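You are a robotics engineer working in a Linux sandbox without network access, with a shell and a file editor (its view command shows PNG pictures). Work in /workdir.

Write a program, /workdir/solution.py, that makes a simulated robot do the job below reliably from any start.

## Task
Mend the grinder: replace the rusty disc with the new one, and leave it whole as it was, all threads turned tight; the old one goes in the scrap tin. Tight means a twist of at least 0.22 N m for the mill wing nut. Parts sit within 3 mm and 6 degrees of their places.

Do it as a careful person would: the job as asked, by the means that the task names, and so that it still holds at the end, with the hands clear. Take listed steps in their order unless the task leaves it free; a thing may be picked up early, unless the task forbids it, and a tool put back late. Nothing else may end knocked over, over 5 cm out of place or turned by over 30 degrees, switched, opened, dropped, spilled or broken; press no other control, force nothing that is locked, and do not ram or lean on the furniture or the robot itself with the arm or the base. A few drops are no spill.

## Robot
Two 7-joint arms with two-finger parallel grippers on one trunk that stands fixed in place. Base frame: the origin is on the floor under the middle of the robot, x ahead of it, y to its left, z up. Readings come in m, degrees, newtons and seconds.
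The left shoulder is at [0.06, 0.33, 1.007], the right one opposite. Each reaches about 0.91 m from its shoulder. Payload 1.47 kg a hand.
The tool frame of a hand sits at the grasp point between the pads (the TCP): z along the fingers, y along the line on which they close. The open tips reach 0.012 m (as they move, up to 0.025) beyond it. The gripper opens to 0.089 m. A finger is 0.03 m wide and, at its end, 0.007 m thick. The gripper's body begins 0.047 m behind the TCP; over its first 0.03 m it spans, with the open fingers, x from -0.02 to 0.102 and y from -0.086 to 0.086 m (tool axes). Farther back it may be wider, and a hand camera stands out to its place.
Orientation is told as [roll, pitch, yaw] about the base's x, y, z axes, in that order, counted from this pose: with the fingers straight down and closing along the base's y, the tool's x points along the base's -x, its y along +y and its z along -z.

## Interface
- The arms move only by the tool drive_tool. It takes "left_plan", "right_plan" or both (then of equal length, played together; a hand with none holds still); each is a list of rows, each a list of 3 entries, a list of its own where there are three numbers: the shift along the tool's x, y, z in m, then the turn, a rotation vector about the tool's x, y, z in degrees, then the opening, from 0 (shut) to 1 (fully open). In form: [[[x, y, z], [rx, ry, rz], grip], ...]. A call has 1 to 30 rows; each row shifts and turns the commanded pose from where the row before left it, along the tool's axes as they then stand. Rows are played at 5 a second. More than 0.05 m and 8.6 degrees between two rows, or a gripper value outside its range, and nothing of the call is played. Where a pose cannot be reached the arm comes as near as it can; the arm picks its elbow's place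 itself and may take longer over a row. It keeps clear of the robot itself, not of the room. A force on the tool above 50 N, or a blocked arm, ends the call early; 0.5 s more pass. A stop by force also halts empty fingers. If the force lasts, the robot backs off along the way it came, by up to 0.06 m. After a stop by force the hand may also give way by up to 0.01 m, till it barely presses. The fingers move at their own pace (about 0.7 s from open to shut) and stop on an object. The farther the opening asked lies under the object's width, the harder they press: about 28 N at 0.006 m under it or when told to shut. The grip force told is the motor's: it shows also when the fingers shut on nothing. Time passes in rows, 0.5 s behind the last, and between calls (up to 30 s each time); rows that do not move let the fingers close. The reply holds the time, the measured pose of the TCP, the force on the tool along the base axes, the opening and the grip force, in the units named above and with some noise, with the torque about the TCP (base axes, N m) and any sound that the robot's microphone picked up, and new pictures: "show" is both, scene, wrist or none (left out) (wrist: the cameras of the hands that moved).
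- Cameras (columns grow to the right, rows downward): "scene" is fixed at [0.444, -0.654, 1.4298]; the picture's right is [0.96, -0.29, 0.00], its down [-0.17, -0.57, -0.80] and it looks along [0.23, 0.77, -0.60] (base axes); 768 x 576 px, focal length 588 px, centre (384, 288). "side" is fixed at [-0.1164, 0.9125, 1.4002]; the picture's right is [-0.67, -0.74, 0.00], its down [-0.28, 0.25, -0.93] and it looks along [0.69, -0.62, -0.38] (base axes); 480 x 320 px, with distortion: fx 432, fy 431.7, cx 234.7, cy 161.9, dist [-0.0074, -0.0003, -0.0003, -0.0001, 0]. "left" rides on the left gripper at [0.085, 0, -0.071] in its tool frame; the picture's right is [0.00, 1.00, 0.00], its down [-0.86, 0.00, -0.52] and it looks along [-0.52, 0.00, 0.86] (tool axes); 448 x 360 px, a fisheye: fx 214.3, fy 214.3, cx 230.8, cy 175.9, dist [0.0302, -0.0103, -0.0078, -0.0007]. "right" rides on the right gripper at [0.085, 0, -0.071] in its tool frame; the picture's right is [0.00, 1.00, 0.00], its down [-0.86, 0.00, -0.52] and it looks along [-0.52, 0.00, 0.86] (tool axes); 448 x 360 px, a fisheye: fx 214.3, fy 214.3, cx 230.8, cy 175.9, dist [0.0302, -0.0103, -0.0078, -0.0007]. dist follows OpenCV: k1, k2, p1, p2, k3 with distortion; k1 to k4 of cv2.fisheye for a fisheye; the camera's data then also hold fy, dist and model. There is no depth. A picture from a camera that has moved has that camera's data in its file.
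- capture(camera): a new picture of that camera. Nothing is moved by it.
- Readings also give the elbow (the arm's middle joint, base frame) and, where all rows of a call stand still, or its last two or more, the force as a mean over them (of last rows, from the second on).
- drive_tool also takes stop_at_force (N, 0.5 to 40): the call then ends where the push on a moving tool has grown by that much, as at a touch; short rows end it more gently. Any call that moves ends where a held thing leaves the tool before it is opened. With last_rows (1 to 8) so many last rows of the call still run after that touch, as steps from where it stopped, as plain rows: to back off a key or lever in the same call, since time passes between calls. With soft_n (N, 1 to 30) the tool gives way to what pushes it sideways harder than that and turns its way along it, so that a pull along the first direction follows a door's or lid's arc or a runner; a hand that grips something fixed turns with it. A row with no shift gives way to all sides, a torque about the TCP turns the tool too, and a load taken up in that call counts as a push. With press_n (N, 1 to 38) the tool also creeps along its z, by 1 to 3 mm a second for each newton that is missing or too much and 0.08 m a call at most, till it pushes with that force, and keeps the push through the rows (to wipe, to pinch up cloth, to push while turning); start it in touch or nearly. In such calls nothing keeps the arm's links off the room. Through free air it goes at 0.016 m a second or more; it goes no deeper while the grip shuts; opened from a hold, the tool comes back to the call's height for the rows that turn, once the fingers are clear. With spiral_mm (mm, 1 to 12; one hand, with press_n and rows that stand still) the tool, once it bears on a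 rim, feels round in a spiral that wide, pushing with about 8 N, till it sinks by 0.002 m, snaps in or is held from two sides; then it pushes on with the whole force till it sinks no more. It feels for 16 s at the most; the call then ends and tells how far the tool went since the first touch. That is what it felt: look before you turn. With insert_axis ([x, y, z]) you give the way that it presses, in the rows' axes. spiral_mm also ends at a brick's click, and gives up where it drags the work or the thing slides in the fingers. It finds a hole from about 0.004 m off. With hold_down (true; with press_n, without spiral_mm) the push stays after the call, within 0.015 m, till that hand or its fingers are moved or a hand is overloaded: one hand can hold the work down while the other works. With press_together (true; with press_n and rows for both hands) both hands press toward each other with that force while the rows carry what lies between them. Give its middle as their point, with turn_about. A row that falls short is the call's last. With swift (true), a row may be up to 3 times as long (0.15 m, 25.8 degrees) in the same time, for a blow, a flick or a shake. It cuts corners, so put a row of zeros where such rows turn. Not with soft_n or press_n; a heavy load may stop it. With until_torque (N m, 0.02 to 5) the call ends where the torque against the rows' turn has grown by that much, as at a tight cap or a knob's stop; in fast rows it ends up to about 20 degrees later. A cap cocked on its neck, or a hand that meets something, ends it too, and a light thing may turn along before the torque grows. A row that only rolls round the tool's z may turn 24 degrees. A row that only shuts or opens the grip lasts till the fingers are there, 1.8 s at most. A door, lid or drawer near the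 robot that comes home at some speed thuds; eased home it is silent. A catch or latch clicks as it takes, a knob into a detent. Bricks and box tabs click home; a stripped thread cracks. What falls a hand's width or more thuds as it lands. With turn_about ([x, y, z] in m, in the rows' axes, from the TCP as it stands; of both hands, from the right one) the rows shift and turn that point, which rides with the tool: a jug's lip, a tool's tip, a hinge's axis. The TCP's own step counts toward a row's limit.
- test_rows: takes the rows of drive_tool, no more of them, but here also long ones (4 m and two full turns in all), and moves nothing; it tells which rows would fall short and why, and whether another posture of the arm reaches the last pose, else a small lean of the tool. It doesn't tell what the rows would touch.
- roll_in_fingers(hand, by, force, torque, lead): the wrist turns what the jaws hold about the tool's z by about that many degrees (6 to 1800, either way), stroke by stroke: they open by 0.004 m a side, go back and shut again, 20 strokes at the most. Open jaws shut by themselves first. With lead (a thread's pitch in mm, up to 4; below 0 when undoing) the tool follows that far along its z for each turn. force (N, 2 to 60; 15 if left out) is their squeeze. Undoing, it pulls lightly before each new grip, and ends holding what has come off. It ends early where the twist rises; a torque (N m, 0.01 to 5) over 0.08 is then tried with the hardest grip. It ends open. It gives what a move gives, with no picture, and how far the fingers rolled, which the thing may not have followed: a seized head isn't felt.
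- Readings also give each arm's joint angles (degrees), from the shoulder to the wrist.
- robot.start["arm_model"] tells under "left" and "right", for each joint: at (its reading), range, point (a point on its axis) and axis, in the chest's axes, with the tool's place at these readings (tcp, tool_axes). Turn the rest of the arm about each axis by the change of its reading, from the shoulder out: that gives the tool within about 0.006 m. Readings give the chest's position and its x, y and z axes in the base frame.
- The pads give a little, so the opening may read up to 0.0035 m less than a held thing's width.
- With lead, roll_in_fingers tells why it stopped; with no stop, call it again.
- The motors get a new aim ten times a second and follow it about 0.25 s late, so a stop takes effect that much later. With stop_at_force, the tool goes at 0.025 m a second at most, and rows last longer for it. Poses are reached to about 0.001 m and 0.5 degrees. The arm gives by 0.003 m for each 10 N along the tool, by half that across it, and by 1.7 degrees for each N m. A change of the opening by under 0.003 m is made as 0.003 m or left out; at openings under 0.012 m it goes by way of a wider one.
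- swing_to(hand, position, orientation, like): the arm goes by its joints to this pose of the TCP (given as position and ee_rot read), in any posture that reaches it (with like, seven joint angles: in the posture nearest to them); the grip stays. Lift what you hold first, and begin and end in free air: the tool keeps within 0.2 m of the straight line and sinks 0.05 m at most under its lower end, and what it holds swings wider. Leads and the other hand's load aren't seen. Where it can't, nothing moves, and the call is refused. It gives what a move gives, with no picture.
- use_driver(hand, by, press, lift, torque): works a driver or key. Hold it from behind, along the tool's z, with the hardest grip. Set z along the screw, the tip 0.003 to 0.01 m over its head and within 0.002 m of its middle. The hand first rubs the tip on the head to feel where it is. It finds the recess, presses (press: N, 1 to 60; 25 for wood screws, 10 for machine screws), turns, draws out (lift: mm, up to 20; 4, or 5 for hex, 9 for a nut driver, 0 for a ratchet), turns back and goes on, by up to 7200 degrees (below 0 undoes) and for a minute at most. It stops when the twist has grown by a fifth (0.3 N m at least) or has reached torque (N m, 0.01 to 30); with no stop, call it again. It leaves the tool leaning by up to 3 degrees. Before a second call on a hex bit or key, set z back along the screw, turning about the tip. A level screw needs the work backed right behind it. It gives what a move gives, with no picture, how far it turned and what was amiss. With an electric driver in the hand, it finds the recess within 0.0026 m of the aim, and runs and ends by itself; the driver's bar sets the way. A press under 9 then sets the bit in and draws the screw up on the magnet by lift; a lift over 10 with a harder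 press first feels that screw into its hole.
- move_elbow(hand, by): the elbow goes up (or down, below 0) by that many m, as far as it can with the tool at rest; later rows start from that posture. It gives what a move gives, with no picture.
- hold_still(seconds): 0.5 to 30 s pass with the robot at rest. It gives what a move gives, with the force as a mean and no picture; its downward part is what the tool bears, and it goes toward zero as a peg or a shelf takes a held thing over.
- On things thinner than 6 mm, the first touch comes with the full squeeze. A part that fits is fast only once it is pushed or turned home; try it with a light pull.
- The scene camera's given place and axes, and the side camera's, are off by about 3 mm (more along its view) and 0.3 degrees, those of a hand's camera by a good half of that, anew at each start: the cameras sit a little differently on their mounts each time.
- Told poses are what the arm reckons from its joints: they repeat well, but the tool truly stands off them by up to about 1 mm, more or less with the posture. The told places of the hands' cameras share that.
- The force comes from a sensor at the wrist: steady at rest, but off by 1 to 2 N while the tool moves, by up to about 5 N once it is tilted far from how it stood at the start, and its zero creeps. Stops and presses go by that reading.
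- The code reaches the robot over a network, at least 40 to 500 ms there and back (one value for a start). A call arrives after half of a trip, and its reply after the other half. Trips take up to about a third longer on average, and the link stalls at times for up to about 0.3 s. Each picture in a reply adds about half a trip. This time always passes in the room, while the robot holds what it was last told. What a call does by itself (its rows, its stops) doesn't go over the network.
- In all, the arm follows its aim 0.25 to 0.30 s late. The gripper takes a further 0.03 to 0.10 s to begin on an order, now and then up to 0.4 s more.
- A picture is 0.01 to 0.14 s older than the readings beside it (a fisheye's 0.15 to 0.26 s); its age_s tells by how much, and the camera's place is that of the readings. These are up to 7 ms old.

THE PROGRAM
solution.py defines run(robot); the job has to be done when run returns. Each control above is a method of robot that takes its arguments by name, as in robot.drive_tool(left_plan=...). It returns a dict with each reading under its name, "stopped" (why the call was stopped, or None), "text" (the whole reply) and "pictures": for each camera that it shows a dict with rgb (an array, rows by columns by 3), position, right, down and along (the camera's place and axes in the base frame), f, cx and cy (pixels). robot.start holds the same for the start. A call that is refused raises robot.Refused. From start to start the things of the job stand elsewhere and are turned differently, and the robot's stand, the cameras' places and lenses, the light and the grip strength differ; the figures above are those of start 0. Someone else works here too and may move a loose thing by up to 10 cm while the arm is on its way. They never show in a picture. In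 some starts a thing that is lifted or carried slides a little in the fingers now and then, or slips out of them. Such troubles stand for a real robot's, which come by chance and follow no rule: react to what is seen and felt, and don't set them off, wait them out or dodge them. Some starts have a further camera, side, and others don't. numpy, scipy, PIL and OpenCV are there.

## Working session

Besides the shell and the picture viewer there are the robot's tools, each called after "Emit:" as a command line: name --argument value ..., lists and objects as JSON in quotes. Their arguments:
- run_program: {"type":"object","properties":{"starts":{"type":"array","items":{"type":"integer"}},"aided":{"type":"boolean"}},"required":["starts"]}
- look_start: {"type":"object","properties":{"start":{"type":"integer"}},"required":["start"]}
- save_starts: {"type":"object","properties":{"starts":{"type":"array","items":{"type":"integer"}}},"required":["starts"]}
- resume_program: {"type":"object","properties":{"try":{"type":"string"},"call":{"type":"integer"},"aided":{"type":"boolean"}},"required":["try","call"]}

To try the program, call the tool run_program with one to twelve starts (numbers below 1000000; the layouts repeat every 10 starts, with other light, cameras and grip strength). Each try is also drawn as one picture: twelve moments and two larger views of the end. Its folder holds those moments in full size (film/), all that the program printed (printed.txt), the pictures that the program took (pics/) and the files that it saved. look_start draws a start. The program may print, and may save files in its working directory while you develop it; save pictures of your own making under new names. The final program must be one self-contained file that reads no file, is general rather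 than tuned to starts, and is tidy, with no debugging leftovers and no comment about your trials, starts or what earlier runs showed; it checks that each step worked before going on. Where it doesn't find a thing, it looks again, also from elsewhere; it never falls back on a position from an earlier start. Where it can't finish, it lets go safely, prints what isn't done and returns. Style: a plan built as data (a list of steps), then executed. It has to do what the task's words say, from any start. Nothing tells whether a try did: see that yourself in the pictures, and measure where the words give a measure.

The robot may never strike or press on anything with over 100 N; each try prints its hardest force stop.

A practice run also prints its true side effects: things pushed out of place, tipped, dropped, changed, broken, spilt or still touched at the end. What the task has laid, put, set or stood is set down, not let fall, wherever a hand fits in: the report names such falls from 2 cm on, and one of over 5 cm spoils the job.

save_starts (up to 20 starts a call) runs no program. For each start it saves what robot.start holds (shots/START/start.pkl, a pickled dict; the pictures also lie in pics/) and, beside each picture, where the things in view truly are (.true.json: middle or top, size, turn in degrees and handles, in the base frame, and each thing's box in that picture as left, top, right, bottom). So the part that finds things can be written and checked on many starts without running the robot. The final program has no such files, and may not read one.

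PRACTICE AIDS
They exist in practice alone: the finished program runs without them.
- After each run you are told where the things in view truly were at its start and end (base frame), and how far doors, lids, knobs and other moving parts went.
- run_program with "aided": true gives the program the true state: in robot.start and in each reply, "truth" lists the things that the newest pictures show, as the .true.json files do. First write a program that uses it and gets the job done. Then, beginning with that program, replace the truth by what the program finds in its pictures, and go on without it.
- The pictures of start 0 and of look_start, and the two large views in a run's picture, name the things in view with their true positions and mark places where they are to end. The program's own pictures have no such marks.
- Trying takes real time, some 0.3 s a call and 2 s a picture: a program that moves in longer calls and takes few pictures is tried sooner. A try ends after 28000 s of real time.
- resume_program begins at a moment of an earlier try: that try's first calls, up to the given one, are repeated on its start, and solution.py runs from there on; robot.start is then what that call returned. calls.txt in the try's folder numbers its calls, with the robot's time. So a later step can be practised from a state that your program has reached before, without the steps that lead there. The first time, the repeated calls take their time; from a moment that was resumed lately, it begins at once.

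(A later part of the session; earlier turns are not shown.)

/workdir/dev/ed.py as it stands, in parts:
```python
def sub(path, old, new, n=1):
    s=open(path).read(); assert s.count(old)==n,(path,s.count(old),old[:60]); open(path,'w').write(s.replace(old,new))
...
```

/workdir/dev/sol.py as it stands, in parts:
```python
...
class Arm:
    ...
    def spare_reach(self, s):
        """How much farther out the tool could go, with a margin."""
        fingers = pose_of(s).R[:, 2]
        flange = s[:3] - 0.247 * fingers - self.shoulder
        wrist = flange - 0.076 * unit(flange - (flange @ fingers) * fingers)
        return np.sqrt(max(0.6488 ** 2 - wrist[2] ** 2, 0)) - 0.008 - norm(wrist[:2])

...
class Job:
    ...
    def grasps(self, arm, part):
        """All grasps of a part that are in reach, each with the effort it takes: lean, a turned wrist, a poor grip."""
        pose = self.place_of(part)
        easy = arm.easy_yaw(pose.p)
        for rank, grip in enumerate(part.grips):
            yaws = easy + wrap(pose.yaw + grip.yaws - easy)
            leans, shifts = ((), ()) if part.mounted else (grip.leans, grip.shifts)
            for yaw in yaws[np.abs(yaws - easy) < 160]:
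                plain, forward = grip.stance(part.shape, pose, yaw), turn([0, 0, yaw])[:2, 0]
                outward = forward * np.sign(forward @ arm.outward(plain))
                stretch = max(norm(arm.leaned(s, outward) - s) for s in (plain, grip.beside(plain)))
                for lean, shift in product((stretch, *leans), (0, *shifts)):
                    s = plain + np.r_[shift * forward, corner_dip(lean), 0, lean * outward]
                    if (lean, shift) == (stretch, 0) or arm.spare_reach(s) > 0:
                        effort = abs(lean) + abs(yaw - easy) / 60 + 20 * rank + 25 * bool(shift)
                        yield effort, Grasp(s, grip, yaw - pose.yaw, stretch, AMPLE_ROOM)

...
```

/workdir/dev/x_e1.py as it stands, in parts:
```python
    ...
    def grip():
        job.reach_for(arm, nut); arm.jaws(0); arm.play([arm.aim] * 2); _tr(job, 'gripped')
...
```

```bash
cd /workdir/dev; sed -n 660,1081p src/e.py
```

```text
        giver, taker, grip = self.left, self.right, GRIPS[part.shape][-1]
        self.stand_clear()
        giver.go(HANDOVER)
        part.pose, taker.opening = giver.tool * giver.held, grip.width + SPARE_OPENING
        goal = min((stance_of(part.pose * Pose(grip.z * UP, turn([0, 0, yaw]) @ FINGERS_DOWN), -180)
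                    for yaw in grip.yaws), key=lambda s: abs(s[3] + 180))
        apart = np.r_[0.06 * part.pose.R[:, 2], 0, 0, 0]
        taker.go(goal + apart)
        taker.feel(goal, 4)
        taker.jaws(0)
        if abs(taker.width - grip.width) < 0.005:
            giver.load, taker.load, taker.held = None, part, pose_of(goal).inverse() * part.pose
        (giver if taker.load else taker).jaws(FULL_OPENING)
        giver.go(HANDOVER - apart)
        self.stand_clear()
        if not taker.load:
            raise Setback(f"the right hand missed the {part.name}")
        part.pose = taker.tool * taker.held
        self.set_down(taker, giver.shoulder)

    def insert(self, part, depth):
        """Put a part on its shaft or studs, till it rests this high over its seat."""
        arm, home = self.left, depth + min(part.entry - depth - 0.003, 0.006)
        if not arm.load and not self.on_top(self.place_of(part).p):
            self.draw_near()
        self.bring_to(arm, part)
        self.pick(arm, part)

        def over_seat(height):
            near_yaw = 180 if part.shape is NUT else self.grinder.yaw % 360 - 90
            if part.shape is YOKE:  # the same way round as it was, if the wrist turns so far
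                near_yaw = np.clip(stance_of(self.grinder * arm.held.inverse(), 180)[3], 130, 230)
            return self.carrying_to(arm, (self.grinder * Pose(part.seat.p)).moved(height * UP), near_yaw)

        def rise():
            return (arm.tool * arm.held).p[2] - self.level - part.seat.p[2]

        for _ in range(3):
            if arm.spare_reach(over_seat(part.entry + 0.004)) < -0.005:
                self.set_down(arm, self.parking)
                raise Setback(f"the {part.name} couldn't be brought over its seat")
            self.travel(arm, arm.drawn_in(over_seat(part.entry + 0.012)))
            part.pose = arm.tool * arm.held
            view = arm.look()
            if not self.sight_held(arm, view):
                self.set_down(arm, self.parking)
                raise Setback(f"the {part.name} lay askew in the fingers")
            if not self.sight_grinder(view):
                self.find_grinder()
                continue
            arm.go(over_seat(part.entry + 0.004))
            arm.feel(over_seat(depth - 0.004), 3.5)
            if rise() > home:
                arm.play([arm.aim] * 3, press_n=6, spiral_mm=3)
            if rise() < home:
                part.mounted, part.rise, part.seat = True, depth, Pose(part.seat.p)
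                return self.let_go(arm)
            arm.feel(raised(arm.aim, part.entry + 0.005 - rise()), 10)
        raise Setback(f"the {part.name} doesn't go on")

    def confirm_seated(self, part):
        if not self.sight_part(self.left.look(), part):
            self.find_part(part)
        if not part.mounted or part.rise:
            raise Setback(f"the {part.name} doesn't sit in its place")

    def line_up(self, part):
        """A disc has play on its shaft. If it stands turned, turn it back till their flats lie side by side."""
        arm = self.left
        if part.shape is DISC and part.mounted and abs(wrap(part.seat.yaw, part.symmetry)) > 2:
            self.reach_for(arm, part)
            if not part.mounted:
                raise Setback(f"the {part.name} isn't on its shaft")
            arm.jaws(0)
            goal = raised(arm.aim, 0, -wrap(part.seat.yaw, part.symmetry))
            if arm.play(arm.line(goal, angle=2), until_torque=TIGHT):
                raise Setback(f"the {part.name} doesn't turn on its shaft")
            part.seat = Pose(part.seat.p)
            self.let_go(arm)

    def reach_for_shaft(self):
        self.find_grinder()
        arm, p = self.left, self.grinder.p + 0.112 * UP
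        easy = arm.easy_yaw(p)
        goal, arm.opening = arm.leaned(stance(p, easy + wrap(self.grinder.yaw + 30 - easy, 60))), 0.03
        self.travel(arm, arm.drawn_in(raised(goal, 2 * HOVER)))
        if arm.feel(goal, 4):
            raise Setback("the fingers met something beside the shaft")
        return goal

    def slide_grinder(self, shift, angle=0.0):
        """Take the whole grinder by its yoke, its disc or its bare shaft, and slide it over the board."""
        arm, handles = self.left, [part for part in self.parts.values() if part.mounted and part.shape in (YOKE, DISC)]
        start = self.reach_for(arm, handles[0]).stance if handles else self.reach_for_shaft()
        arm.jaws(0)
        arm.feel(arm.drawn_in(start + np.r_[shift + 0.002 * unit(shift), 0, angle, 0, 0]), 25)
        led = self.grinder = self.grinder.moved(np.r_[arm.now[:2] - start[:2], 0], (0, 0, arm.now[3] - start[3]))
        arm.play([arm.now])  # takes the strain off the arm
        self.let_go(arm)
        if not self.sight_grinder(arm.look()):
            self.find_grinder()
        if handles and handles[0].shape is DISC:  # the grinder may have swung round under it
            handles[0].seat = handles[0].seat.moved(rotvec=(0, 0, led.yaw - self.grinder.yaw))
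            self.line_up(handles[0])

    def make_room(self, arm, part, grasp):
        """Move what is in the way of a grasp, be it the grinder or a loose part. Tells whether anything was moved."""
        def in_the_way(solids):
            points = np.vstack([pose.put(shape.points) for shape, pose in solids])
            return self.clearance(grasp.grip.hand, grasp.stance, points) < MIN_ROOM

        if not self.on_top(grasp.stance) and in_the_way((shape, self.grinder * at) for shape, at in self.assembly()):
            self.slide_away_from(part)
            return True
        for other in self.loose_parts():
            if other is not part and in_the_way([(other.shape, other.pose)]) and not self.grasp_for(arm, other).cramped:
                self.pick(arm, other)
                self.set_down(arm, self.parking)
                return True
        return False

    def slide_away_from(self, part):
        """Slide the grinder away from a part that lies too close to it, or may lie hidden under it."""
        things = [(p.shape, p.pose) for p in self.loose_parts()] + [(TIN, self.tin)]
        body = self.grinder.put(BODY.points)

        def gaps(shift):
            back = self.grinder.moved(shift).inverse()
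            return np.array([BODY.gap((back * pose).put(shape.points)) for shape, pose in things])

        def distance(shift):
            to_body = norm((body + shift - part.pose.p)[:, :2])
            return to_body.min() + to_body.mean()

        least = np.minimum(gaps(0 * UP), 0.015) - MM
        for shift in sorted(grid(0.08, 0.01), key=distance, reverse=True):
            p = self.grinder.p + shift
            if (distance(shift) > distance(0) + 0.02 and norm(p - self.home.p) < 0.14 and p[0] < self.home.p[0] + 0.01
                    and self.on_board(p) > 0.06 and self.left.spare_reach(stance(p + 0.15 * UP, 0)) > 0
                    and all(np.all(gaps(k * shift) > least) for k in np.linspace(1, 0.1, 10))):
                return self.slide_grinder(shift[:2])
        raise Setback(f"the grinder can't be slid clear of the {part.name}")

    def stroke(self, axis, yaw, angle, **options):
        """Turn a wing nut from this yaw on, following its thread. axis is the TCP's place, and is kept true."""
        arm = self.left
        start = stance(axis, yaw)
        if abs(arm.aim[3] - yaw) > 5:
            arm.jaws(PAST_WINGS)
            arm.go(start)
        if arm.opening:
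            arm.jaws(0)
        if abs(arm.width - BY_HUB.width) > 0.004:
            raise Setback("the fingers lost the wing nut")
        stopped = arm.play(arm.line(raised(start, PITCH * angle / 360, angle), step=0.9 * MM, angle=22.5), **options)
        axis += np.r_[0.1 * MM * np.clip(arm.force[:2], -5, 5), PITCH * (arm.now[3] - yaw) / 360]
        return stopped

    def lifts_off(self):
        """Pull lightly on the held nut. Rubbing on its stud may end a pull too, so go on as long as it rises."""
        arm = self.left
        for _ in range(5):
            before = arm.now[2]
            if not arm.feel(raised(arm.aim, 0.004), 2, step=0.001):
                break
            if arm.now[2] < before + 0.6 * MM:
                return False
        return True

    def unscrew(self, nut, grasp):
        """Run a nut off its stud. One that fell onto its first thread is locked there till it has been turned on."""
        arm, axis, yaw = self.left, grasp.stance[:3].copy(), grasp.stance[3]
        seated = self.level + nut.seat.p[2] + BY_HUB.z
        locked = nut.rise > THREAD / 2
        for count in range(26):
            low, high = arm.yaw_range
            axis[2] = min(axis[2], seated + THREAD + MM)
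            if locked:
                self.stroke(axis, yaw + 180 * (yaw - 45 < low), -45, until_torque=SNUG)
                yaw = arm.now[3]
            yaw -= 180 * (yaw - 180 > low)
            guard = {"until_torque": SNUG} if count or nut.rise else {}
            locked = self.stroke(axis, yaw, min(180, high - yaw), **guard)
            yaw, nut.rise = arm.now[3], axis[2] - seated
            if nut.rise > 0.8 * THREAD and self.lifts_off():
                nut.rise = arm.now[2] - seated
                return
        raise Setback(f"the {nut.name} doesn't come off its thread")

    def tighten(self, axis):
        """Turn a snug nut on by small steps, feeling the twist at rest after each. Tells whether it came tight."""
        arm = self.left
        yaw = arm.aim[3] + 180 * (arm.aim[3] - arm.yaw_range[0] < 85)
        for _ in range(25):
            self.stroke(axis, yaw, -3)
            yaw = arm.aim[3]
            if arm.twist > TIGHT and np.median([arm.twist, arm.twist_at_rest(), arm.twist_at_rest()]) > TIGHT:
                return True
        return False

    # ------------------------------------------------------------ the steps

    def survey(self):
        def sight(view):
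            if self.spot_grinder(view):
                self.board = board_outline(view, self.grinder, self.solids())
            if self.board is not None:
                self.sight_loose(view, disc)
                self.sight_tin(view)
            return self.board is not None

        disc = self.parts["new disc"]
        self.search(self.left, "grinder", sight)
        if not disc.pose:
            self.search(self.left, disc.name, lambda view: self.sight_loose(view, disc))
        if not self.tin:
            self.search(self.right, "scrap tin", self.sight_tin)

    def measure(self):
        """Views from all round tell how the camera sits on the hand; a touch on the knob tells the height."""
        arm, views = self.left, self.look_round()
        if not all(self.sight_grinder(view, 0.012) for view in (views[0], views[2], views[1])):
            self.search(arm, "grinder", self.spot_grinder)
            raise Setback("the grinder isn't where it was seen")
        self.grinder, share = fit(views, self.assembly(), self.grinder, ANY_HEIGHT, (), FAR_REACHES, MOUNT_PLAY)
        if share < GOOD_FIT:
            raise Setback("the views of the grinder don't agree")
        touch = arm.leaned(stance(self.grinder.p + (KNOB_TOP * MM + tip_length(0)) * UP, arm.aim[3]))
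        arm.opening = 0
        arm.go(raised(touch, 0.02), raised(touch, 0.012))
        if not arm.feel(raised(touch, -0.009), 2, step=0.0015):
            raise Setback("the fingers didn't meet the grinder's knob")
        error = arm.now[2] - touch[2]
        arm.mount[2] -= error / MM
        self.grinder = self.home = self.grinder.moved(error * UP)
        arm.go(raised(touch, 0.015))

    def draw_near(self):
        """Slide the grinder toward the arm as far as it takes to work on both nuts from straight above."""
        for _ in range(3):
            studs = self.grinder.put([(x * MM, 0, SAFE_HEIGHT + 0.005) for x in (-STUD_X, STUD_X)])
            spare, far = min(((self.left.spare_reach(stance(p, 0)), p) for p in studs), key=itemgetter(0))
            if spare > -0.003:
                return
            self.slide_grinder((spare - 0.005) * self.left.outward(far))
        raise Setback("the grinder stays out of reach")

    @property
    def parking(self):
        return self.grinder.p + (-0.05, 0.2, 0)

    def keep_spots(self):
        """Share out the bare board, the large parts first."""
        if self.arm_for_tin() is self.right:
            disc = self.parts["rusty disc"]
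            disc.spot = self.free_spot(self.left, disc, self.right.shoulder)[0]
        yoke = self.parts["yoke"]
        yoke.spot = self.free_spot(self.left, yoke, self.parking)[0]

    def take_off(self, name):
        part = self.parts[name]
        if part.mounted:
            self.draw_near()
        self.bring_to(self.left, part)
        self.pick(self.left, part)
        self.set_down(self.left, self.parking)

    def take_off_old_disc(self):
        arm, disc = self.left, self.parts["rusty disc"]
        if disc.mounted:
            self.pick(arm, disc)
        if self.arm_for_tin() is arm:
            self.scrap()
        else:
            self.pick(arm, disc)
            self.set_down(arm, self.right.shoulder)

    def put_on(self, name):
        part = self.parts[name]
        if not part.mounted or part.rise:
            self.insert(part, 0)
        self.confirm_seated(part)
        self.line_up(part)

    def screw_on(self, name):
        arm, nut = self.left, self.parts[name]
        if not nut.mounted or nut.rise > THREAD + SEATED:
            self.insert(nut, THREAD)
        grasp = self.reach_for(arm, nut)
        if not nut.mounted:
            raise Setback(f"the {name} fell off its stud")
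        axis, yaw = grasp.stance[:3].copy(), grasp.stance[3]
        for _ in range(22):
            low, high = arm.yaw_range
            yaw += 180 * (yaw + 180 < high)
            axis[2] = max(axis[2], self.level + nut.seat.p[2] + BY_HUB.z)
            if self.stroke(axis, yaw, -min(180, yaw - low), until_torque=SNUG) and self.tighten(axis):
                break
            yaw = arm.now[3]
        else:
            raise Setback(f"the {name} doesn't come tight")
        self.let_go(arm)
        self.confirm_seated(nut)

    def put_back(self):
        for _ in range(3):
            shift, angle = (self.home.p - self.grinder.p)[:2], wrap(self.home.yaw - self.grinder.yaw)
            if norm(shift) < 0.015 and abs(angle) < 12:
                return
            self.slide_grinder(shift, angle)
        raise Setback("the grinder doesn't go back to its place")

    def over_tin(self, arm):
        p = self.tin.p + (TIN_FLOOR + GRIPS[DISC][0].z) * UP
        return arm.leaned(stance(p - np.r_[0.005 * arm.outward(p), 0], arm.easy_yaw(p)))

    def arm_for_tin(self):
        left, right = (norm(self.over_tin(arm)[4:]) for arm in self.arms)
        return self.left if left <= max(10, right) else self.right

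    def scrap(self):
        disc = self.parts["rusty disc"]
        if self.scrapped:
            return
        arm = self.arm_for_tin()
        self.bring_to(arm, disc)
        self.pick(arm, disc)
        for _ in range(4):
            planned = self.over_tin(arm)
            self.travel(arm, arm.drawn_in(raised(planned, 0.06)))
            view = arm.look()
            if not self.sight_tin(view):
                self.search(arm, "scrap tin", self.sight_tin, self.tin)
            elif norm(self.over_tin(arm)[:2] - planned[:2]) < 0.015:
                break
        else:
            raise Setback("the scrap tin doesn't keep its place")
        self.sight_held(arm, view)
        goal = self.over_tin(arm)
        goal[:2] += self.tin.p[:2] - 0.005 * arm.outward(goal) - (pose_of(goal) * arm.held).p[:2]
        goal[2] += self.level + TIN_FLOOR - (pose_of(goal) * arm.held).put(DISC.points)[:, 2].min()
        arm.go(arm.drawn_in(raised(goal, 0.03)))
        if not arm.feel(raised(goal, -0.008), 2.5) or arm.now[2] > goal[2] + 0.008:
            raise Setback("the rusty disc didn't meet the tin's floor")
        self.let_go(arm)
        view = arm.look()
        self.sight_tin(view)
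        if not self.sight_loose(view, disc):
            self.find_part(disc)
        if not self.in_tin(disc.pose.p, 0.04):
            raise Setback("the rusty disc doesn't lie in the tin")
        self.scrapped = True

    def stand_clear(self):
        for arm in self.arms:
            self.rest(arm)

    # ------------------------------------------------------------ after a setback

    def recover(self):
        """Empty jaws open and draw back, and a lost part is looked for; a part that is held stays held."""
        for arm in self.arms:
            if self.grinder and arm.aim[0] > 0.45 and not arm.load:
                with suppress(Setback):  # a joint at its end may cut this short
                    self.let_go(arm)
            if abs(arm.joints[0]) > 150:
                self.rest(arm)
                arm.unwind()
        for part in self.parts.values():
            if part.lost:
                self.find_part(part)

    def give_up(self):
        """Set down what is held and take the hands clear, as far as that goes."""
        for arm in self.arms:
            with suppress(Setback, arm.robot.Refused):
                if arm.load:
                    self.set_down(arm, arm.aim)
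                elif arm.aim[0] > 0.45:
                    self.let_go(arm)
            with suppress(Setback, arm.robot.Refused):
                self.rest(arm)


PLAN = [
    ("find the grinder, the new disc and the scrap tin", Job.survey),
    ("measure the grinder", Job.measure),
    ("bring the grinder within reach", Job.draw_near),
    ("choose places for the parts", Job.keep_spots),
    ("take off the first wing nut", Job.take_off, "first wing nut"),
    ("take off the second wing nut", Job.take_off, "second wing nut"),
    ("take off the yoke", Job.take_off, "yoke"),
    ("take off the thrust cup", Job.take_off, "thrust cup"),
    ("take off the rusty disc", Job.take_off_old_disc),
    ("put on the new disc", Job.put_on, "new disc"),
    ("put on the thrust cup", Job.put_on, "thrust cup"),
    ("put on the yoke", Job.put_on, "yoke"),
    ("screw the first wing nut tight", Job.screw_on, "first wing nut"),
    ("screw the second wing nut tight", Job.screw_on, "second wing nut"),
    ("put the rusty disc in the scrap tin", Job.scrap),
    ("slide the grinder back to its place", Job.put_back),
    ("take the hands clear", Job.stand_clear),
]
ATTEMPTS = 5


def run(robot):
    job = Job(robot)
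    for index, (words, step, *arguments) in enumerate(PLAN):
        for attempt in range(ATTEMPTS):
            try:
                if attempt:
                    job.recover()
                step(job, *arguments)
                break
            except (Setback, robot.Refused) as setback:
                print(f"{words}: {setback}")
        else:
            job.give_up()
            print("Not done: " + "; ".join(entry[0] for entry in PLAN[index:]))
            return
    print("The grinder is mended and the rusty disc lies in the scrap tin.")
```

```bash
cd /workdir; ls runs | tail -5; cat dev/x_top2.py; cat dev/hooks.py | head -120; tail -60 runs/054_start157/printed.txt | cut -c1-260
```

```text
051_start161
052_start158
053_start130
054_start151
054_start157

def _tr(job, tag):
    job.left.robot.capture(camera='scene')
    _log(tag, round(_S['t']), [(_f(job.grinder.inverse().put(t['centre']), 1000, 0), round(wrap(t['yaw'] - job.grinder.yaw, 60)), t.get('tilt')) for t in _S['truth'] if t['name'] == 'new disc'])
def _t(job):
    arm, part, rng = job.left, job.parts['new disc'], np.random.default_rng(3)
    for i in range(8):
        job.pick(arm, part)
        a = rng.uniform(0, 6.28); r = rng.uniform(0.5, 5); h = rng.uniform(0.150, 0.195); dy = rng.uniform(-30, 30) * (i % 2)
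        p = job.grinder.p + MM * np.array([r * np.cos(a), r * np.sin(a), 0])
        job.travel(arm, stance(np.r_[p[:2], job.level + h], job.grinder.yaw % 360 - 90 + dy))
        arm.robot.drive_tool(left_plan=[[[0, 0, 0], [0, 0, 0], (arm.width + .012) / FULL_OPENING]] * 3)
        with suppress(Setback): arm.jaws(0)
        _tr(job, f'DROP r{r:.1f} h{h:.3f} dy{dy:.0f}')
        for attempt in range(4):
            try:
                job.recover(); job.put_on('new disc'); break
            except Setback as e: _log('!!!', e)
        else: raise Setback('stuck')
        _tr(job, 'DONE')
PLAN[9] = ('t', _wrapstep(9, 't', _t)); ATTEMPTS = 1
PLAN = PLAN[:10]; ATTEMPTS = 2


# ---- dev hooks
import pickle as _pk, sys as _sys, time as _tm, traceback as _tb
np.set_printoptions(suppress=True, linewidth=250, precision=2)
_LOG = open('log.txt', 'w'); _V = []; _S = dict(n=0, t=0, job=None, truth=None)
def _log(*a): print(*a, file=_LOG, flush=True)
def _f(v, k=1, d=1): return '[' + ' '.join(f'{x*k:.{d}f}' for x in np.ravel(v)) + ']'
def _P(p): return 'None' if p is None else f'{_f(p.p,1000)} y{p.yaw:.1f} t{p.tilt:.1f}'
def _who(k=2):
    f = _sys._getframe(k); o = []
    while f and len(o) < 3:
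        if not f.f_code.co_name.startswith(('_', '<')): o.append(f.f_code.co_name)
        f = f.f_back
    return '<'.join(o)
class _Robot:
    def __init__(s, r): s.r = r; s.start = r.start; s.Refused = r.Refused
    def __getattr__(s, n):
        def _call(**k):
            _S['n'] += 1; r = getattr(s.r, n)(**k)
            if r.get('truth'): _S['truth'] = r['truth']
            if 't' in r: _S['t'] = r['t']
            if n == 'drive_tool':
                a = _S['job'].left if 'left_plan' in k else _S['job'].right; h = a.hand; aim = _sys._getframe(1).f_locals.get('aim', a.aim); a.read(r); e = a.now - aim
                snd = [l[:100] for l in r['text'].split('\n') if any(w in l for w in ('sound', 'heard', 'spiral', 'short'))]
                _log(f"{_S['n']} {r['t']:.0f}s {h[0]} {_who()} n{len(k[h+'_plan'])} {_f(a.now[:3],1000)} y{a.now[3]:.0f} e{_f(e[:3],1000)}{_f(e[3:])} F{_f(a.force)} T{a.twist:.2f} w{a.width*1000:.1f} j{a.joints[0]:.0f}", (r['stopped'] or '')[:150], *snd, *([f"lean{_f(a.now[4:],1,0)} J{_f(r[h+'_joint angles'],1,0)}"] if norm(a.now[4:]) > 40 else []))
            return r
        return _call
_look = Arm.look
def _look2(s):
    v = _look(s); j = _S['job']; v.k = len(_V)
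    _V.append(dict(picture={k: x for k, x in v.picture.items()}, told=(v.told.p, v.told.R), tool=(v.tool.p, v.tool.R), width=s.width, mount=s.mount.copy(), who=_who(), n=_S['n'], hand=s.hand, truth=_S['truth'], fits=[],
                   state=_pk.loads(_pk.dumps(_state(j)))))
    _log(f"{_S['n']} LOOK {v.k} {_who()}")
    return v
Arm.look = _look2
_fit = fit
def fit(views, shapes, pose, *a, **k):
    p, sh = _fit(views, shapes, pose, *a, **k)
    name = {BODY: 'B', DISC: 'D', CUP: 'C', YOKE: 'Y', NUT: 'N', TIN: 'T', LYING_NUT: 'L', UPTURNED_NUT: 'U'}.get(shapes[0][0], '?'); tt = ''
    key = dict(B='fixed grinding', D='disc', C='cup', Y='yoke', N='nut', L='nut', U='nut').get(name, '##'); h = dict(B=.0745, D=.0105, C=.008, Y=.017, N=.011, L=.011, U=.011).get(name, 0)
    c = [t for t in (_S['truth'] or []) if key in t['name'] and 'centre' in t]
    if c:
        q = p.put([0, 0, h]); t = min(c, key=lambda t: norm(q - t['centre'])); tt = f"ERR {_f(q - t['centre'],1000)} y{wrap(p.yaw - t['yaw'], dict(B=360, D=60, C=1e-3).get(name, 180)):.1f} t{t.get('tilt')}"
    _log(f"    fit {_who()} {name} {_P(p)} share {sh:.2f} moved {_f(p.p - pose.p,1000)}", tt)
    for v in views:
        if hasattr(v, 'k'): _V[v.k]['fits'].append((name, len(shapes), p.p, p.R, sh, _who()))
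    return p, sh
def _wrapstep(k, words, f):
    def _step(job, *a):
        _log(f"=== {words} (t={_S['t']:.0f}, call {_S['n']})"); ok = False
        try: f(job, *a); ok = True
        except Exception as e:
            _log('!!!', type(e).__name__, e); raise
        finally:
            _pk.dump(_V, open('views.pkl', 'wb'))
            _pk.dump(dict(_state(job), step=k + ok, ok=ok), open(f"state_{_S['n']}.pkl", 'wb'))
    return _step
def _enc(v): return ('Pose', v.p, v.R) if isinstance(v, Pose) else ('Part', v.name) if isinstance(v, Part) else v
def _dec(j, v): return (Pose(v[1], v[2]) if v[0] == 'Pose' else j.parts[v[1]]) if isinstance(v, tuple) and v and isinstance(v[0], str) else v
def _state(j):
    return dict(job={k: _enc(getattr(j, k)) for k in ('grinder', 'home', 'tin', 'board', 'scrapped')},
                parts={n: {k: _enc(getattr(p, k)) for k in ('mounted', 'pose', 'seat', 'rise', 'lost', 'spot')} for n, p in j.parts.items()},
                arms={a.hand: {k: _enc(getattr(a, k)) for k in ('mount', 'aim', 'opening', 'load', 'held', 'tool_in_camera')} for a in j.arms})
def _restore(j, s):
    for o, d in [(j, s['job'])] + [(j.parts[n], d) for n, d in s['parts'].items()] + [(getattr(j, n), d) for n, d in s['arms'].items()]:
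        for k, v in d.items(): setattr(o, k, _dec(j, v))
PLAN = [(w, _wrapstep(k, w, f), *a) for k, (w, f, *a) in enumerate(PLAN)]
_RESUME = None
_init = Job.__init__
def _init2(s, robot):
    if _RESUME:
        robot.start = dict(robot.start); z = np.eye(3)
        robot.start['pictures'] = {h: dict(position=z[0], right=z[0], down=z[1], along=z[2]) for h in ('left', 'right')}
    _init(s, robot); _S['job'] = s
    if _RESUME:
        _restore(s, _RESUME)
        if not _RESUME['ok']:
            try: s.recover()
            except Setback as e: _log('!!! recover', e)
Job.__init__ = _init2
_recover = Job.recover
def _recover2(s):
    _log('--- recover')
    try: _recover(s)
    except Exception as e:
        _log('!!! recover', type(e).__name__, e); raise
    finally: _pk.dump(_V, open('views.pkl', 'wb'))
Job.recover = _recover2
_run = run
def run(robot):
    t0 = _tm.time()
    try: _run(_Robot(robot))
    except Exception: _log(_tb.format_exc()); raise
    finally: _pk.dump(_V, open('views.pkl', 'wb')); _log('mount', _S['job'].left.mount, 'real', round(_tm.time() - t0), 'sim', _S['t'])
t: stuck
t: the left arm fell short of its aim
Not done: t
```

```bash
cd /workdir; grep -n "DROP\|DONE\|!!!\|short" runs/054_start157/log.txt | cut -c1-260 | head -40; n=$(grep -n "DROP" runs/054_start157/log.txt | sed -n 2p | cut -d: -f1); sed -n "$n,\$p" runs/054_start157/log.txt | grep -v "share 0.[0-4]" | cut -c1-250 | head -90
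```

```text
264:DROP r1.6 h0.186 dy0 402 [('[0 -0 88]', 4, 0)]
285:DONE 420 [('[-1 -0 88]', 0, 0)]
297:DROP r2.4 h0.172 dy-20 436 [('[-6 3 110]', -25, 32)]
560:252 530s l play<go<reach_for n3 [706.3 321.3 895.7] y257 e[-31.2 0.2 6.1][0.1 0.2 0.0] F[-0.6 0.3 0.1] T-0.04 w45.9 j21  left hand out of reach, approached as far as the arm can: row 1 (row 1: the arm is stretched; short  lean[-12 39] J[21 72 -32 25 -7 104
561:!!! the left arm fell short of its aim
567:256 536s l play<go<reach_for n3 [705.2 321.8 894.8] y257 e[-32.3 0.7 5.2][-0.1 -0.1 0.0] F[-0.2 0.6 -0.2] T0.00 w45.9 j21  left hand out of reach, approached as far as the arm can: row 1 (row 1: the arm is stretched; short  lean[-12 39] J[21 72 -36 25 -4 1
568:!!! the left arm fell short of its aim
574:260 541s l play<go<reach_for n3 [704.9 322.1 894.6] y257 e[-32.6 1.0 5.0][-0.1 -0.2 0.0] F[-0.1 0.6 -0.4] T0.01 w45.9 j21  left hand out of reach, approached as far as the arm can: row 1 (row 1: the arm is stretched; short  lean[-13 39] J[21 73 -36 24 -3 1
575:!!! the left arm fell short of its aim
581:264 545s l play<go<reach_for n3 [705.9 321.4 895.7] y257 e[-31.6 0.3 6.1][-0.2 0.1 -0.0] F[-0.1 0.3 -0.2] T0.00 w45.9 j21  left hand out of reach, approached as far as the arm can: row 1 (row 1: the arm is stretched; short  lean[-12 39] J[21 72 -36 25 -4 1
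582:!!! the left arm fell short of its aim
583:!!! Setback stuck
590:268 550s l play<go<reach_for n3 [706.0 321.6 895.7] y258 e[-31.5 0.5 6.1][0.4 0.1 -0.1] F[0.1 0.8 -0.4] T0.04 w45.9 j21  left hand out of reach, approached as far as the arm can: row 1 (row 1: the arm is stretched; short  lean[-12 39] J[21 72 -36 25 -4 103
591:!!! Setback the left arm fell short of its aim
DROP r2.4 h0.172 dy-20 436 [('[-6 3 110]', -25, 32)]
--- recover
230 438s l play<jaws<let_go n1 [724.4 309.6 902.0] y136 e[0.3 0.1 -0.1][0.1 0.0 -0.0] F[0.1 -0.1 0.0] T0.00 w18.0 j2 
231 439s l play<go<let_go n2 [723.8 309.7 935.0] y136 e[-0.3 0.2 0.9][0.1 0.1 -0.1] F[0.1 0.2 -0.1] T0.00 w18.0 j2 
232 441s l play<go<travel n9 [724.1 309.9 925.1] y178 e[-0.1 -0.0 -0.6][-0.3 -0.3 0.1] F[-0.1 -0.1 -0.1] T-0.01 w18.0 j6 
233 LOOK 26 search<find_part<recover
    fit fit_one<sight_grinder<sight_part B [722.1 308.1 730.7] y-113.3 t0.0 share 0.66 moved [0.2 -0.1 0.0] ERR [0.1 0.1 1.2] y-5.3 t0
234 448s l play<go<travel n9 [723.9 309.9 925.4] y278 e[-0.3 -0.0 -0.3][-0.3 0.1 0.1] F[0.3 0.0 -0.1] T-0.01 w18.0 j15 
235 LOOK 27 search<find_part<recover
    fit fit_one<sight_grinder<sight_part B [722.5 308.1 730.7] y-113.4 t0.0 share 0.72 moved [0.4 0.0 0.0] ERR [0.5 0.1 1.2] y-5.4 t0
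236 456s l play<go<travel n13 [724.3 309.9 925.2] y78 e[0.1 -0.0 -0.5][-0.2 0.1 0.1] F[0.3 0.3 0.1] T0.00 w18.0 j-3 
237 LOOK 28 search<find_part<recover
    fit fit_one<sight_grinder<sight_part B [722.0 308.1 730.7] y-113.4 t0.0 share 0.63 moved [-0.5 -0.0 0.0] ERR [0.0 0.1 1.2] y-5.4 t0
238 475s l play<go<travel n16 [560.1 159.9 1030.0] y170 e[0.1 -0.1 0.0][0.2 -0.2 -0.1] F[0.6 0.1 -0.1] T-0.01 w18.0 j22 
239 LOOK 29 search<find_part<recover
    fit fit_one<fit_loose<sight_loose D [723.5 320.9 730.7] y-115.9 t0.0 share 0.66 moved [5.3 -2.5 0.0] ERR [-3.5 8.9 -99.8] y22.1 t32
    fit fit_one<fit_loose<sight_loose D [722.9 318.3 736.8] y-123.5 t7.8 share 0.50 moved [4.4 -4.9 -0.0] ERR [-5.3 7.1 -93.8] y14.5 t32
    fit fit_one<fit_loose<sight_loose D [722.6 318.0 736.8] y-93.7 t7.8 share 0.50 moved [4.2 -5.1 -0.0] ERR [-5.5 7.0 -93.8] y-15.7 t32
    fit fit_one<fit_loose<sight_loose D [720.1 320.5 749.9] y116.5 t26.0 share 0.58 moved [2.9 -0.9 0.0] ERR [-2.8 10.5 -81.6] y14.5 t32
    fit fit_one<fit_loose<sight_loose D [719.8 321.3 750.0] y134.3 t26.1 share 0.52 moved [2.7 -0.1 0.0] ERR [-3.0 11.3 -81.6] y-27.7 t32
    fit fit_one<fit_loose<sight_loose D [440.0 78.4 749.9] y-131.4 t26.2 share 0.61 moved [-0.9 8.3 -0.0] ERR [-195.5 -17.5 19.3] y-19.4 t0
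240 486s l play<go<travel n10 [560.7 380.0 1030.2] y170 e[0.7 0.0 0.2][0.1 -0.1 0.0] F[0.2 0.1 0.0] T-0.01 w18.0 j14 
241 LOOK 30 search<find_part<recover
242 492s l play<go<travel n15 [560.7 -20.1 1029.4] y170 e[0.7 -0.1 -0.6][0.1 -0.1 0.0] F[0.1 0.1 0.0] T-0.01 w18.0 j30 
243 LOOK 31 search<find_part<recover
    fit fit_one<fit_loose<sight_loose D [716.6 318.7 730.7] y-115.7 t0.0 share 0.75 moved [-1.5 -0.2 0.0] ERR [-10.4 6.7 -99.8] y22.3 t32
    fit fit_one<fit_loose<sight_loose D [712.6 306.9 751.7] y-63.7 t180.0 share 0.62 moved [-2.6 -0.0 0.0] ERR [-14.4 -5.1 -99.8] y14.3 t32
    fit fit_one<fit_loose<sight_loose D [718.3 319.0 736.7] y6.5 t8.3 share 0.91 moved [0.2 1.2 -0.1] ERR [-8.5 5.5 -93.9] y24.5 t32
    fit fit_one<fit_loose<sight_loose D [717.6 318.7 736.7] y36.5 t8.3 share 0.87 moved [-0.5 0.9 -0.1] ERR [-9.0 5.3 -93.9] y-5.5 t32
    fit fit_one<fit_loose<sight_loose D [712.7 313.2 736.8] y146.8 t8.0 share 0.79 moved [0.9 0.4 -0.0] ERR [-13.0 1.7 -93.8] y-15.2 t32
    fit fit_one<fit_loose<sight_loose D [720.7 315.0 743.5] y-51.6 t17.1 share 0.86 moved [0.4 0.2 -0.0] ERR [-8.7 1.1 -87.4] y26.4 t32
    fit fit_one<fit_loose<sight_loose D [719.5 316.7 743.5] y-4.5 t17.2 share 0.90 moved [1.0 0.1 -0.1] ERR [-8.7 1.8 -87.5] y13.5 t32
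    fit fit_one<fit_loose<sight_loose D [720.7 315.1 743.6] y-13.1 t17.1 share 0.89 moved [0.4 0.2 -0.0] ERR [-8.7 1.1 -87.4] y4.9 t32
    fit fit_one<fit_loose<sight_loose D [720.1 312.2 750.0] y-51.2 t26.1 share 0.88 moved [-0.5 0.1 0.0] ERR [-10.5 -2.7 -81.6] y26.8 t32
    fit fit_one<fit_loose<sight_loose D [721.4 311.1 750.0] y-43.3 t26.1 share 0.87 moved [0.7 0.7 0.0] ERR [-9.7 -3.1 -81.6] y-25.3 t32
    fit fit_one<fit_loose<sight_loose D [720.2 312.2 750.0] y-13.9 t26.1 share 0.86 moved [-0.4 0.1 0.0] ERR [-10.4 -2.7 -81.6] y4.1 t32
244 504s l play<go<travel n19 [722.8 309.0 931.1] y78 e[0.8 0.9 0.4][-0.1 0.2 0.2] F[0.2 0.0 0.2] T0.00 w18.0 j-2 
245 LOOK 32 look_round<find_part<recover
246 508s l play<go<travel n9 [722.0 308.5 931.5] y178 e[-0.0 0.4 0.8][0.1 0.0 0.0] F[0.3 0.0 -0.1] T0.00 w18.0 j7 
247 LOOK 33 look_round<find_part<recover
248 511s l play<go<travel n9 [722.3 308.0 931.8] y278 e[0.3 -0.1 1.1][-0.1 0.1 -0.1] F[0.1 0.1 -0.1] T0.00 w18.0 j16 
249 LOOK 34 look_round<find_part<recover
    fit sight_caught<find_part<recover D [722.6 308.9 832.4] y161.8 t31.4 share 0.84 moved [-1.6 -0.6 -2.5] ERR [-0.2 0.4 0.4] y-0.2 t32
    fit sight_caught<find_part<recover D [722.6 308.9 832.5] y162.7 t31.4 share 0.85 moved [0.5 0.9 0.5] ERR [-0.2 0.4 0.4] y0.7 t32
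    fit sight_caught<find_part<recover D [722.6 308.9 832.6] y-162.2 t31.5 share 0.72 moved [-0.8 -0.8 -3.4] ERR [-0.1 0.3 0.6] y-24.2 t32
    fit sight_caught<find_part<recover D [722.6 308.9 832.4] y-132.8 t31.4 share 0.84 moved [-2.7 -2.4 -4.5] ERR [-0.2 0.4 0.4] y5.2 t32
    fit sight_caught<find_part<recover D [722.6 308.9 832.5] y-131.7 t31.4 share 0.85 moved [1.9 1.7 2.7] ERR [-0.2 0.4 0.4] y6.3 t32
    fit sight_caught<find_part<recover D [722.6 308.9 832.6] y-93.2 t31.5 share 0.72 moved [-1.6 -1.3 -3.4] ERR [-0.1 0.3 0.5] y-15.2 t32
    fit sight_caught<find_part<recover D [722.6 308.9 832.5] y-70.9 t31.4 share 0.85 moved [-2.8 -1.2 -5.2] ERR [-0.2 0.4 0.4] y7.1 t32
    fit sight_caught<find_part<recover D [722.6 308.9 832.5] y-70.0 t31.4 share 0.84 moved [2.3 0.7 4.1] ERR [-0.2 0.4 0.4] y8.0 t32
    fit sight_caught<find_part<recover D [722.6 308.9 832.6] y-41.2 t31.5 share 0.71 moved [-2.4 -2.6 -4.0] ERR [-0.1 0.4 0.6] y-23.2 t32
    fit sight_caught<find_part<recover D [722.6 308.9 832.6] y99.2 t31.5 share 0.79 moved [-1.4 -1.0 -2.9] ERR [-0.1 0.4 0.5] y-2.8 t32
    fit sight_caught<find_part<recover D [722.6 308.9 832.4] y109.3 t31.4 share 0.85 moved [0.6 0.4 0.1] ERR [-0.2 0.4 0.4] y7.3 t32
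    fit sight_caught<find_part<recover D [722.6 308.9 832.5] y110.1 t31.4 share 0.85 moved [-1.2 -2.3 -3.2] ERR [-0.2 0.4 0.4] y8.1 t32
    fit sight_caught<find_part<recover D [722.6 308.9 832.6] y154.1 t31.4 share 0.79 moved [-3.3 -2.4 -4.5] ERR [-0.1 0.4 0.5] y-7.9 t32
    fit sight_caught<find_part<recover D [722.6 308.9 832.4] y162.0 t31.4 share 0.85 moved [1.7 1.3 2.4] ERR [-0.2 0.4 0.4] y-0.0 t32
    fit sight_caught<find_part<recover D [722.6 308.9 832.5] y162.9 t31.4 share 0.85 moved [-1.9 -2.0 -3.6] ERR [-0.2 0.4 0.4] y0.9 t32
    fit sight_caught<find_part<recover D [722.6 308.9 832.6] y-151.8 t31.5 share 0.75 moved [-2.2 -2.4 -5.3] ERR [-0.2 0.4 0.5] y-13.8 t32
    fit sight_caught<find_part<recover D [722.6 308.9 832.4] y-132.5 t31.4 share 0.85 moved [0.9 1.7 3.9] ERR [-0.2 0.4 0.4] y5.5 t32
    fit sight_caught<find_part<recover D [722.6 308.9 832.5] y-131.4 t31.4 share 0.85 moved [-3.4 -2.4 -4.2] ERR [-0.2 0.4 0.4] y6.6 t32
    fit sight_caught<find_part<recover D [722.6 308.9 832.5] y48.0 t31.4 share 0.85 moved [-1.3 -2.3 1.5] ERR [-0.2 0.4 0.4] y6.0 t32
    fit sight_caught<find_part<recover D [722.6 308.9 832.6] y60.8 t31.4 share 0.78 moved [0.7 -1.0 4.8] ERR [-0.2 0.4 0.6] y18.8 t32
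    fit sight_caught<find_part<recover D [722.6 308.9 832.4] y108.8 t31.4 share 0.85 moved [-1.6 -3.6 1.6] ERR [-0.2 0.4 0.4] y6.8 t32
    fit sight_caught<find_part<recover D [722.6 308.9 832.5] y109.8 t31.4 share 0.85 moved [-3.4 -3.2 -0.2] ERR [-0.2 0.4 0.4] y7.8 t32
    fit sight_caught<find_part<recover D [722.6 308.9 832.6] y118.0 t31.4 share 0.80 moved [1.8 0.1 7.0] ERR [-0.2 0.4 0.5] y16.0 t32
    fit sight_caught<find_part<recover D [722.6 308.9 832.4] y161.4 t31.4 share 0.84 moved [-2.1 -3.1 1.0] ERR [-0.2 0.4 0.4] y-0.6 t32
    fit sight_caught<find_part<recover D [722.6 308.9 832.5] y162.4 t31.4 share 0.85 moved [-2.3 -3.8 -0.8] ERR [-0.2 0.4 0.4] y0.4 t32
    fit sight_caught<find_part<recover D [722.6 308.9 832.6] y178.1 t31.4 share 0.75 moved [1.1 1.1 8.3] ERR [-0.1 0.3 0.6] y16.1 t32
    fit sight_caught<find_part<recover D [722.6 308.9 832.4] y-133.3 t31.4 share 0.84 moved [-3.5 -3.0 0.1] ERR [-0.2 0.4 0.4] y4.7 t32
    fit sight_caught<find_part<recover D [722.6 308.9 832.4] y161.4 t31.4 share 0.84 moved [-2.3 1.3 -3.6] ERR [-0.2 0.4 0.4] y-0.6 t32
    fit sight_caught<find_part<recover D [722.6 308.9 832.5] y162.4 t31.4 share 0.84 moved [-0.3 2.8 -0.6] ERR [-0.2 0.4 0.4] y0.4 t32
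    fit sight_caught<find_part<recover D [722.6 308.9 832.6] y178.0 t31.5 share 0.75 moved [-1.4 0.9 -4.4] ERR [-0.1 0.3 0.6] y16.0 t32
    fit sight_caught<find_part<recover D [722.6 308.9 832.4] y-133.4 t31.4 share 0.85 moved [-3.4 -0.6 -5.5] ERR [-0.2 0.4 0.4] y4.6 t32
    fit sight_caught<find_part<recover D [722.6 308.9 832.5] y-132.1 t31.4 share 0.85 moved [1.1 3.7 1.6] ERR [-0.2 0.4 0.4] y5.9 t32
    fit sight_caught<find_part<recover D [722.7 308.9 832.6] y-114.8 t31.4 share 0.76 moved [-2.3 0.5 -4.4] ERR [-0.1 0.3 0.6] y23.2 t32
    fit sight_caught<find_part<recover D [722.6 308.9 832.5] y-71.3 t31.4 share 0.84 moved [-3.3 0.6 -6.3] ERR [-0.2 0.4 0.4] y6.7 t32
    fit sight_caught<find_part<recover D [722.6 308.9 832.4] y-70.3 t31.4 share 0.84 moved [1.3 2.8 3.1] ERR [-0.2 0.4 0.4] y7.7 t32
    fit sight_caught<find_part<recover D [722.6 308.9 832.6] y-57.4 t31.4 share 0.76 moved [-3.2 -0.8 -5.0] ERR [-0.1 0.3 0.6] y20.6 t32
    fit sight_caught<find_part<recover D [722.6 308.9 832.5] y48.3 t31.4 share 0.85 moved [-1.2 -0.8 0.7] ERR [-0.2 0.4 0.4] y6.3 t32
    fit sight_caught<find_part<recover D [722.6 308.9 832.6] y78.9 t31.5 share 0.72 moved [1.0 0.5 3.9] ERR [-0.1 0.3 0.6] y-23.1 t32
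    fit sight_caught<find_part<recover D [722.6 308.9 832.4] y109.1 t31.4 share 0.84 moved [-1.3 -2.1 0.8] ERR [-0.2 0.4 0.4] y7.1 t32
    fit sight_caught<find_part<recover D [722.6 308.9 832.5] y110.0 t31.4 share 0.85 moved [-3.3 -1.8 -0.9] ERR [-0.2 0.4 0.4] y8.0 t32
    fit sight_caught<find_part<recover D [722.6 308.9 832.6] y134.0 t31.5 share 0.72 moved [2.2 1.6 6.1] ERR [-0.1 0.3 0.5] y-28.0 t32
    fit sight_caught<find_part<recover D [722.6 308.9 832.4] y161.8 t31.4 share 0.84 moved [-1.9 -1.7 0.2] ERR [-0.2 0.4 0.4] y-0.2 t32
    fit sight_caught<find_part<recover D [722.6 308.9 832.5] y162.7 t31.4 share 0.85 moved [-2.2 -2.4 -1.5] ERR [-0.2 0.4 0.4] y0.7 t32
    fit sight_caught<find_part<recover D [722.6 308.9 832.5] y-157.9 t31.4 share 0.72 moved [1.4 2.6 7.3] ERR [-0.1 0.4 0.5] y-19.9 t32
    fit sight_caught<find_part<recover D [722.6 308.9 832.4] y-132.8 t31.4 share 0.84 moved [-3.4 -1.7 -0.6] ERR [-0.2 0.4 0.4] y5.2 t32
250 529s l play<go<travel n10 [698.7 321.9 896.7] y257 e[0.3 0.3 0.1][0.2 0.1 0.1] F[-0.3 0.7 0.0] T-0.01 w45.9 j25  lean[-12 39] J[25 65 -32 39 -8 97 83]
251 LOOK 35 reach_for<pick<insert
    fit fit_one<sight_loose<sight_part D [722.5 309.5 832.2] y-131.4 t31.5 share 1.00 moved [-0.0 0.6 -0.3] ERR [-0.2 1.0 0.2] y6.6 t32
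```

```bash
cd /workdir/dev; cat p21.py | head -12; cat > p22.py <<'EOF'
from ed import *
sub(e, '''        """All grasps of a part that are in reach, each with the effort it takes: lean, a turned wrist, a poor grip."""
''', '''        """All grasps of a part, each with the effort it takes: lean, a turned wrist, a poor grip, lack of reach."""
''')
sub(e, '''                    if (lean, shift) == (stretch, 0) or arm.spare_reach(s) > 0:
                        effort = abs(lean) + abs(yaw - easy) / 60 + 20 * rank + 25 * bool(shift)
                        yield''', '''                    spare = arm.spare_reach(s)
                    if (lean, shift) == (stretch, 0) or spare > 0:
                        effort = abs(lean) + abs(yaw - easy) / 60 + 20 * rank + 25 * bool(shift) + 500 * (spare < -0.01)
                        yield''')
EOF
python p22.py && ./build.sh x_top2.py && awk 'length>120' sol.py; diff <(cat src_v9/e.py) src/e.py | head -40
```

```text
from ed import *
sub(e, '''        if part.mounted or part.lost:
            if self.sight_grinder''', '''        if part.mounted or (part.lost and norm(self.grinder.p - view.camera.p) < SURE_RANGE):
            if self.sight_grinder''')
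sub(e, "SURE_RANGE = 0.35    # a lost part that is seen from farther off gets a second look",
       "SURE_RANGE = 0.35    # a view from farther off is not enough to tell how a lost part lies")
between(e, "    def line_up(self, part):", "    def reach_for_shaft", '''    def line_up(self, part):
        """A disc has play on its shaft. If it stands turned, turn it back till their flats lie side by side."""
        arm = self.left
        if part.shape is DISC and part.mounted and abs(wrap(part.seat.yaw, part.symmetry)) > 2:
            self.reach_for(arm, part)
            if not part.mounted:
1754 sol.py
134c134
< SURE_RANGE = 0.35    # a lost part that is seen from farther off gets a second look
---
> SURE_RANGE = 0.35    # a view from farther off is not enough to tell how a lost part lies
345c345
<         if part.mounted or part.lost:
---
>         if part.mounted or (part.lost and norm(self.grinder.p - view.camera.p) < SURE_RANGE):
476c476
<         """All grasps of a part that are in reach, each with the effort it takes: lean, a turned wrist, a poor grip."""
---
>         """All grasps of a part, each with the effort it takes: lean, a turned wrist, a poor grip, lack of reach."""
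488,489c488,490
<                     if (lean, shift) == (stretch, 0) or arm.spare_reach(s) > 0:
<                         effort = abs(lean) + abs(yaw - easy) / 60 + 20 * rank + 25 * bool(shift)
---
>                     spare = arm.spare_reach(s)
>                     if (lean, shift) == (stretch, 0) or spare > 0:
>                         effort = abs(lean) + abs(yaw - easy) / 60 + 20 * rank + 25 * bool(shift) + 500 * (spare < -0.01)
728,729c729,730
<         arm, angle = self.left, wrap(part.seat.yaw, part.symmetry)
<         if part.shape is DISC and part.mounted and abs(angle) > 2:
---
>         arm = self.left
>         if part.shape is DISC and part.mounted and abs(wrap(part.seat.yaw, part.symmetry)) > 2:
730a732,733
>             if not part.mounted:
>                 raise Setback(f"the {part.name} isn't on its shaft")
732c735,736
<             if arm.play(arm.line(raised(arm.aim, 0, -angle), angle=2), until_torque=TIGHT):
---
>             goal = raised(arm.aim, 0, -wrap(part.seat.yaw, part.symmetry))
>             if arm.play(arm.line(goal, angle=2), until_torque=TIGHT):
811c815
<         stopped = arm.play(arm.line(raised(start, PITCH * angle / 360, angle), angle=22.5), **options)
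---
>         stopped = arm.play(arm.line(raised(start, PITCH * angle / 360, angle), step=0.9 * MM, angle=22.5), **options)
```

Emit:
run_program --starts '[157]' --aided true

```text
start 157: the program ran to its end; ended at 832 s after 388 calls; force stops 1, the hardest at 50 N; side effects: none; picture: runs/055_start157/film.png
truly, at the start (base frame, m): spare corn grinder middle [0.728, 0.316, 0.801], turned -113.0 degrees; fixed grinding ring middle [0.744, 0.31, 0.804], turned -113.0 degrees; new disc middle [0.612, -0.011, 0.74], turned 27.0 degrees; brass thrust cup middle [0.744, 0.31, 0.838], turned -113.0 degrees; red mill yoke middle [0.744, 0.31, 0.865], turned -113.0 degrees; mill wing nut middle [0.77, 0.37, 0.867], turned -113.0 degrees; mill wing nut middle [0.717, 0.249, 0.867], turned -113.0 degrees; rusty disc middle [0.744, 0.31, 0.819], turned -113.0 degrees; scrap tin top [0.767, -0.143, 0.734], turned -85.0 degrees
truly, at the end (base frame, m): spare corn grinder middle [0.71, 0.315, 0.801], turned -111.0 degrees; fixed grinding ring middle [0.725, 0.308, 0.804], turned -102.0 degrees; new disc middle [0.726, 0.308, 0.819], turned -50.0 degrees; brass thrust cup middle [0.732, 0.459, 0.738], turned -4.0 degrees; red mill yoke middle [0.703, 0.519, 0.747], turned -164.0 degrees; mill wing nut middle [0.643, 0.569, 0.741], turned 83.0 degrees; mill wing nut middle [0.673, 0.438, 0.741], turned 100.0 degrees; rusty disc middle [0.633, 0.098, 0.74], turned -112.0 degrees; scrap tin top [0.767, -0.143, 0.734], turned -85.0 degrees
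t: the new disc doesn't come free
t: the new disc slipped out of the fingers
Not done: t
```

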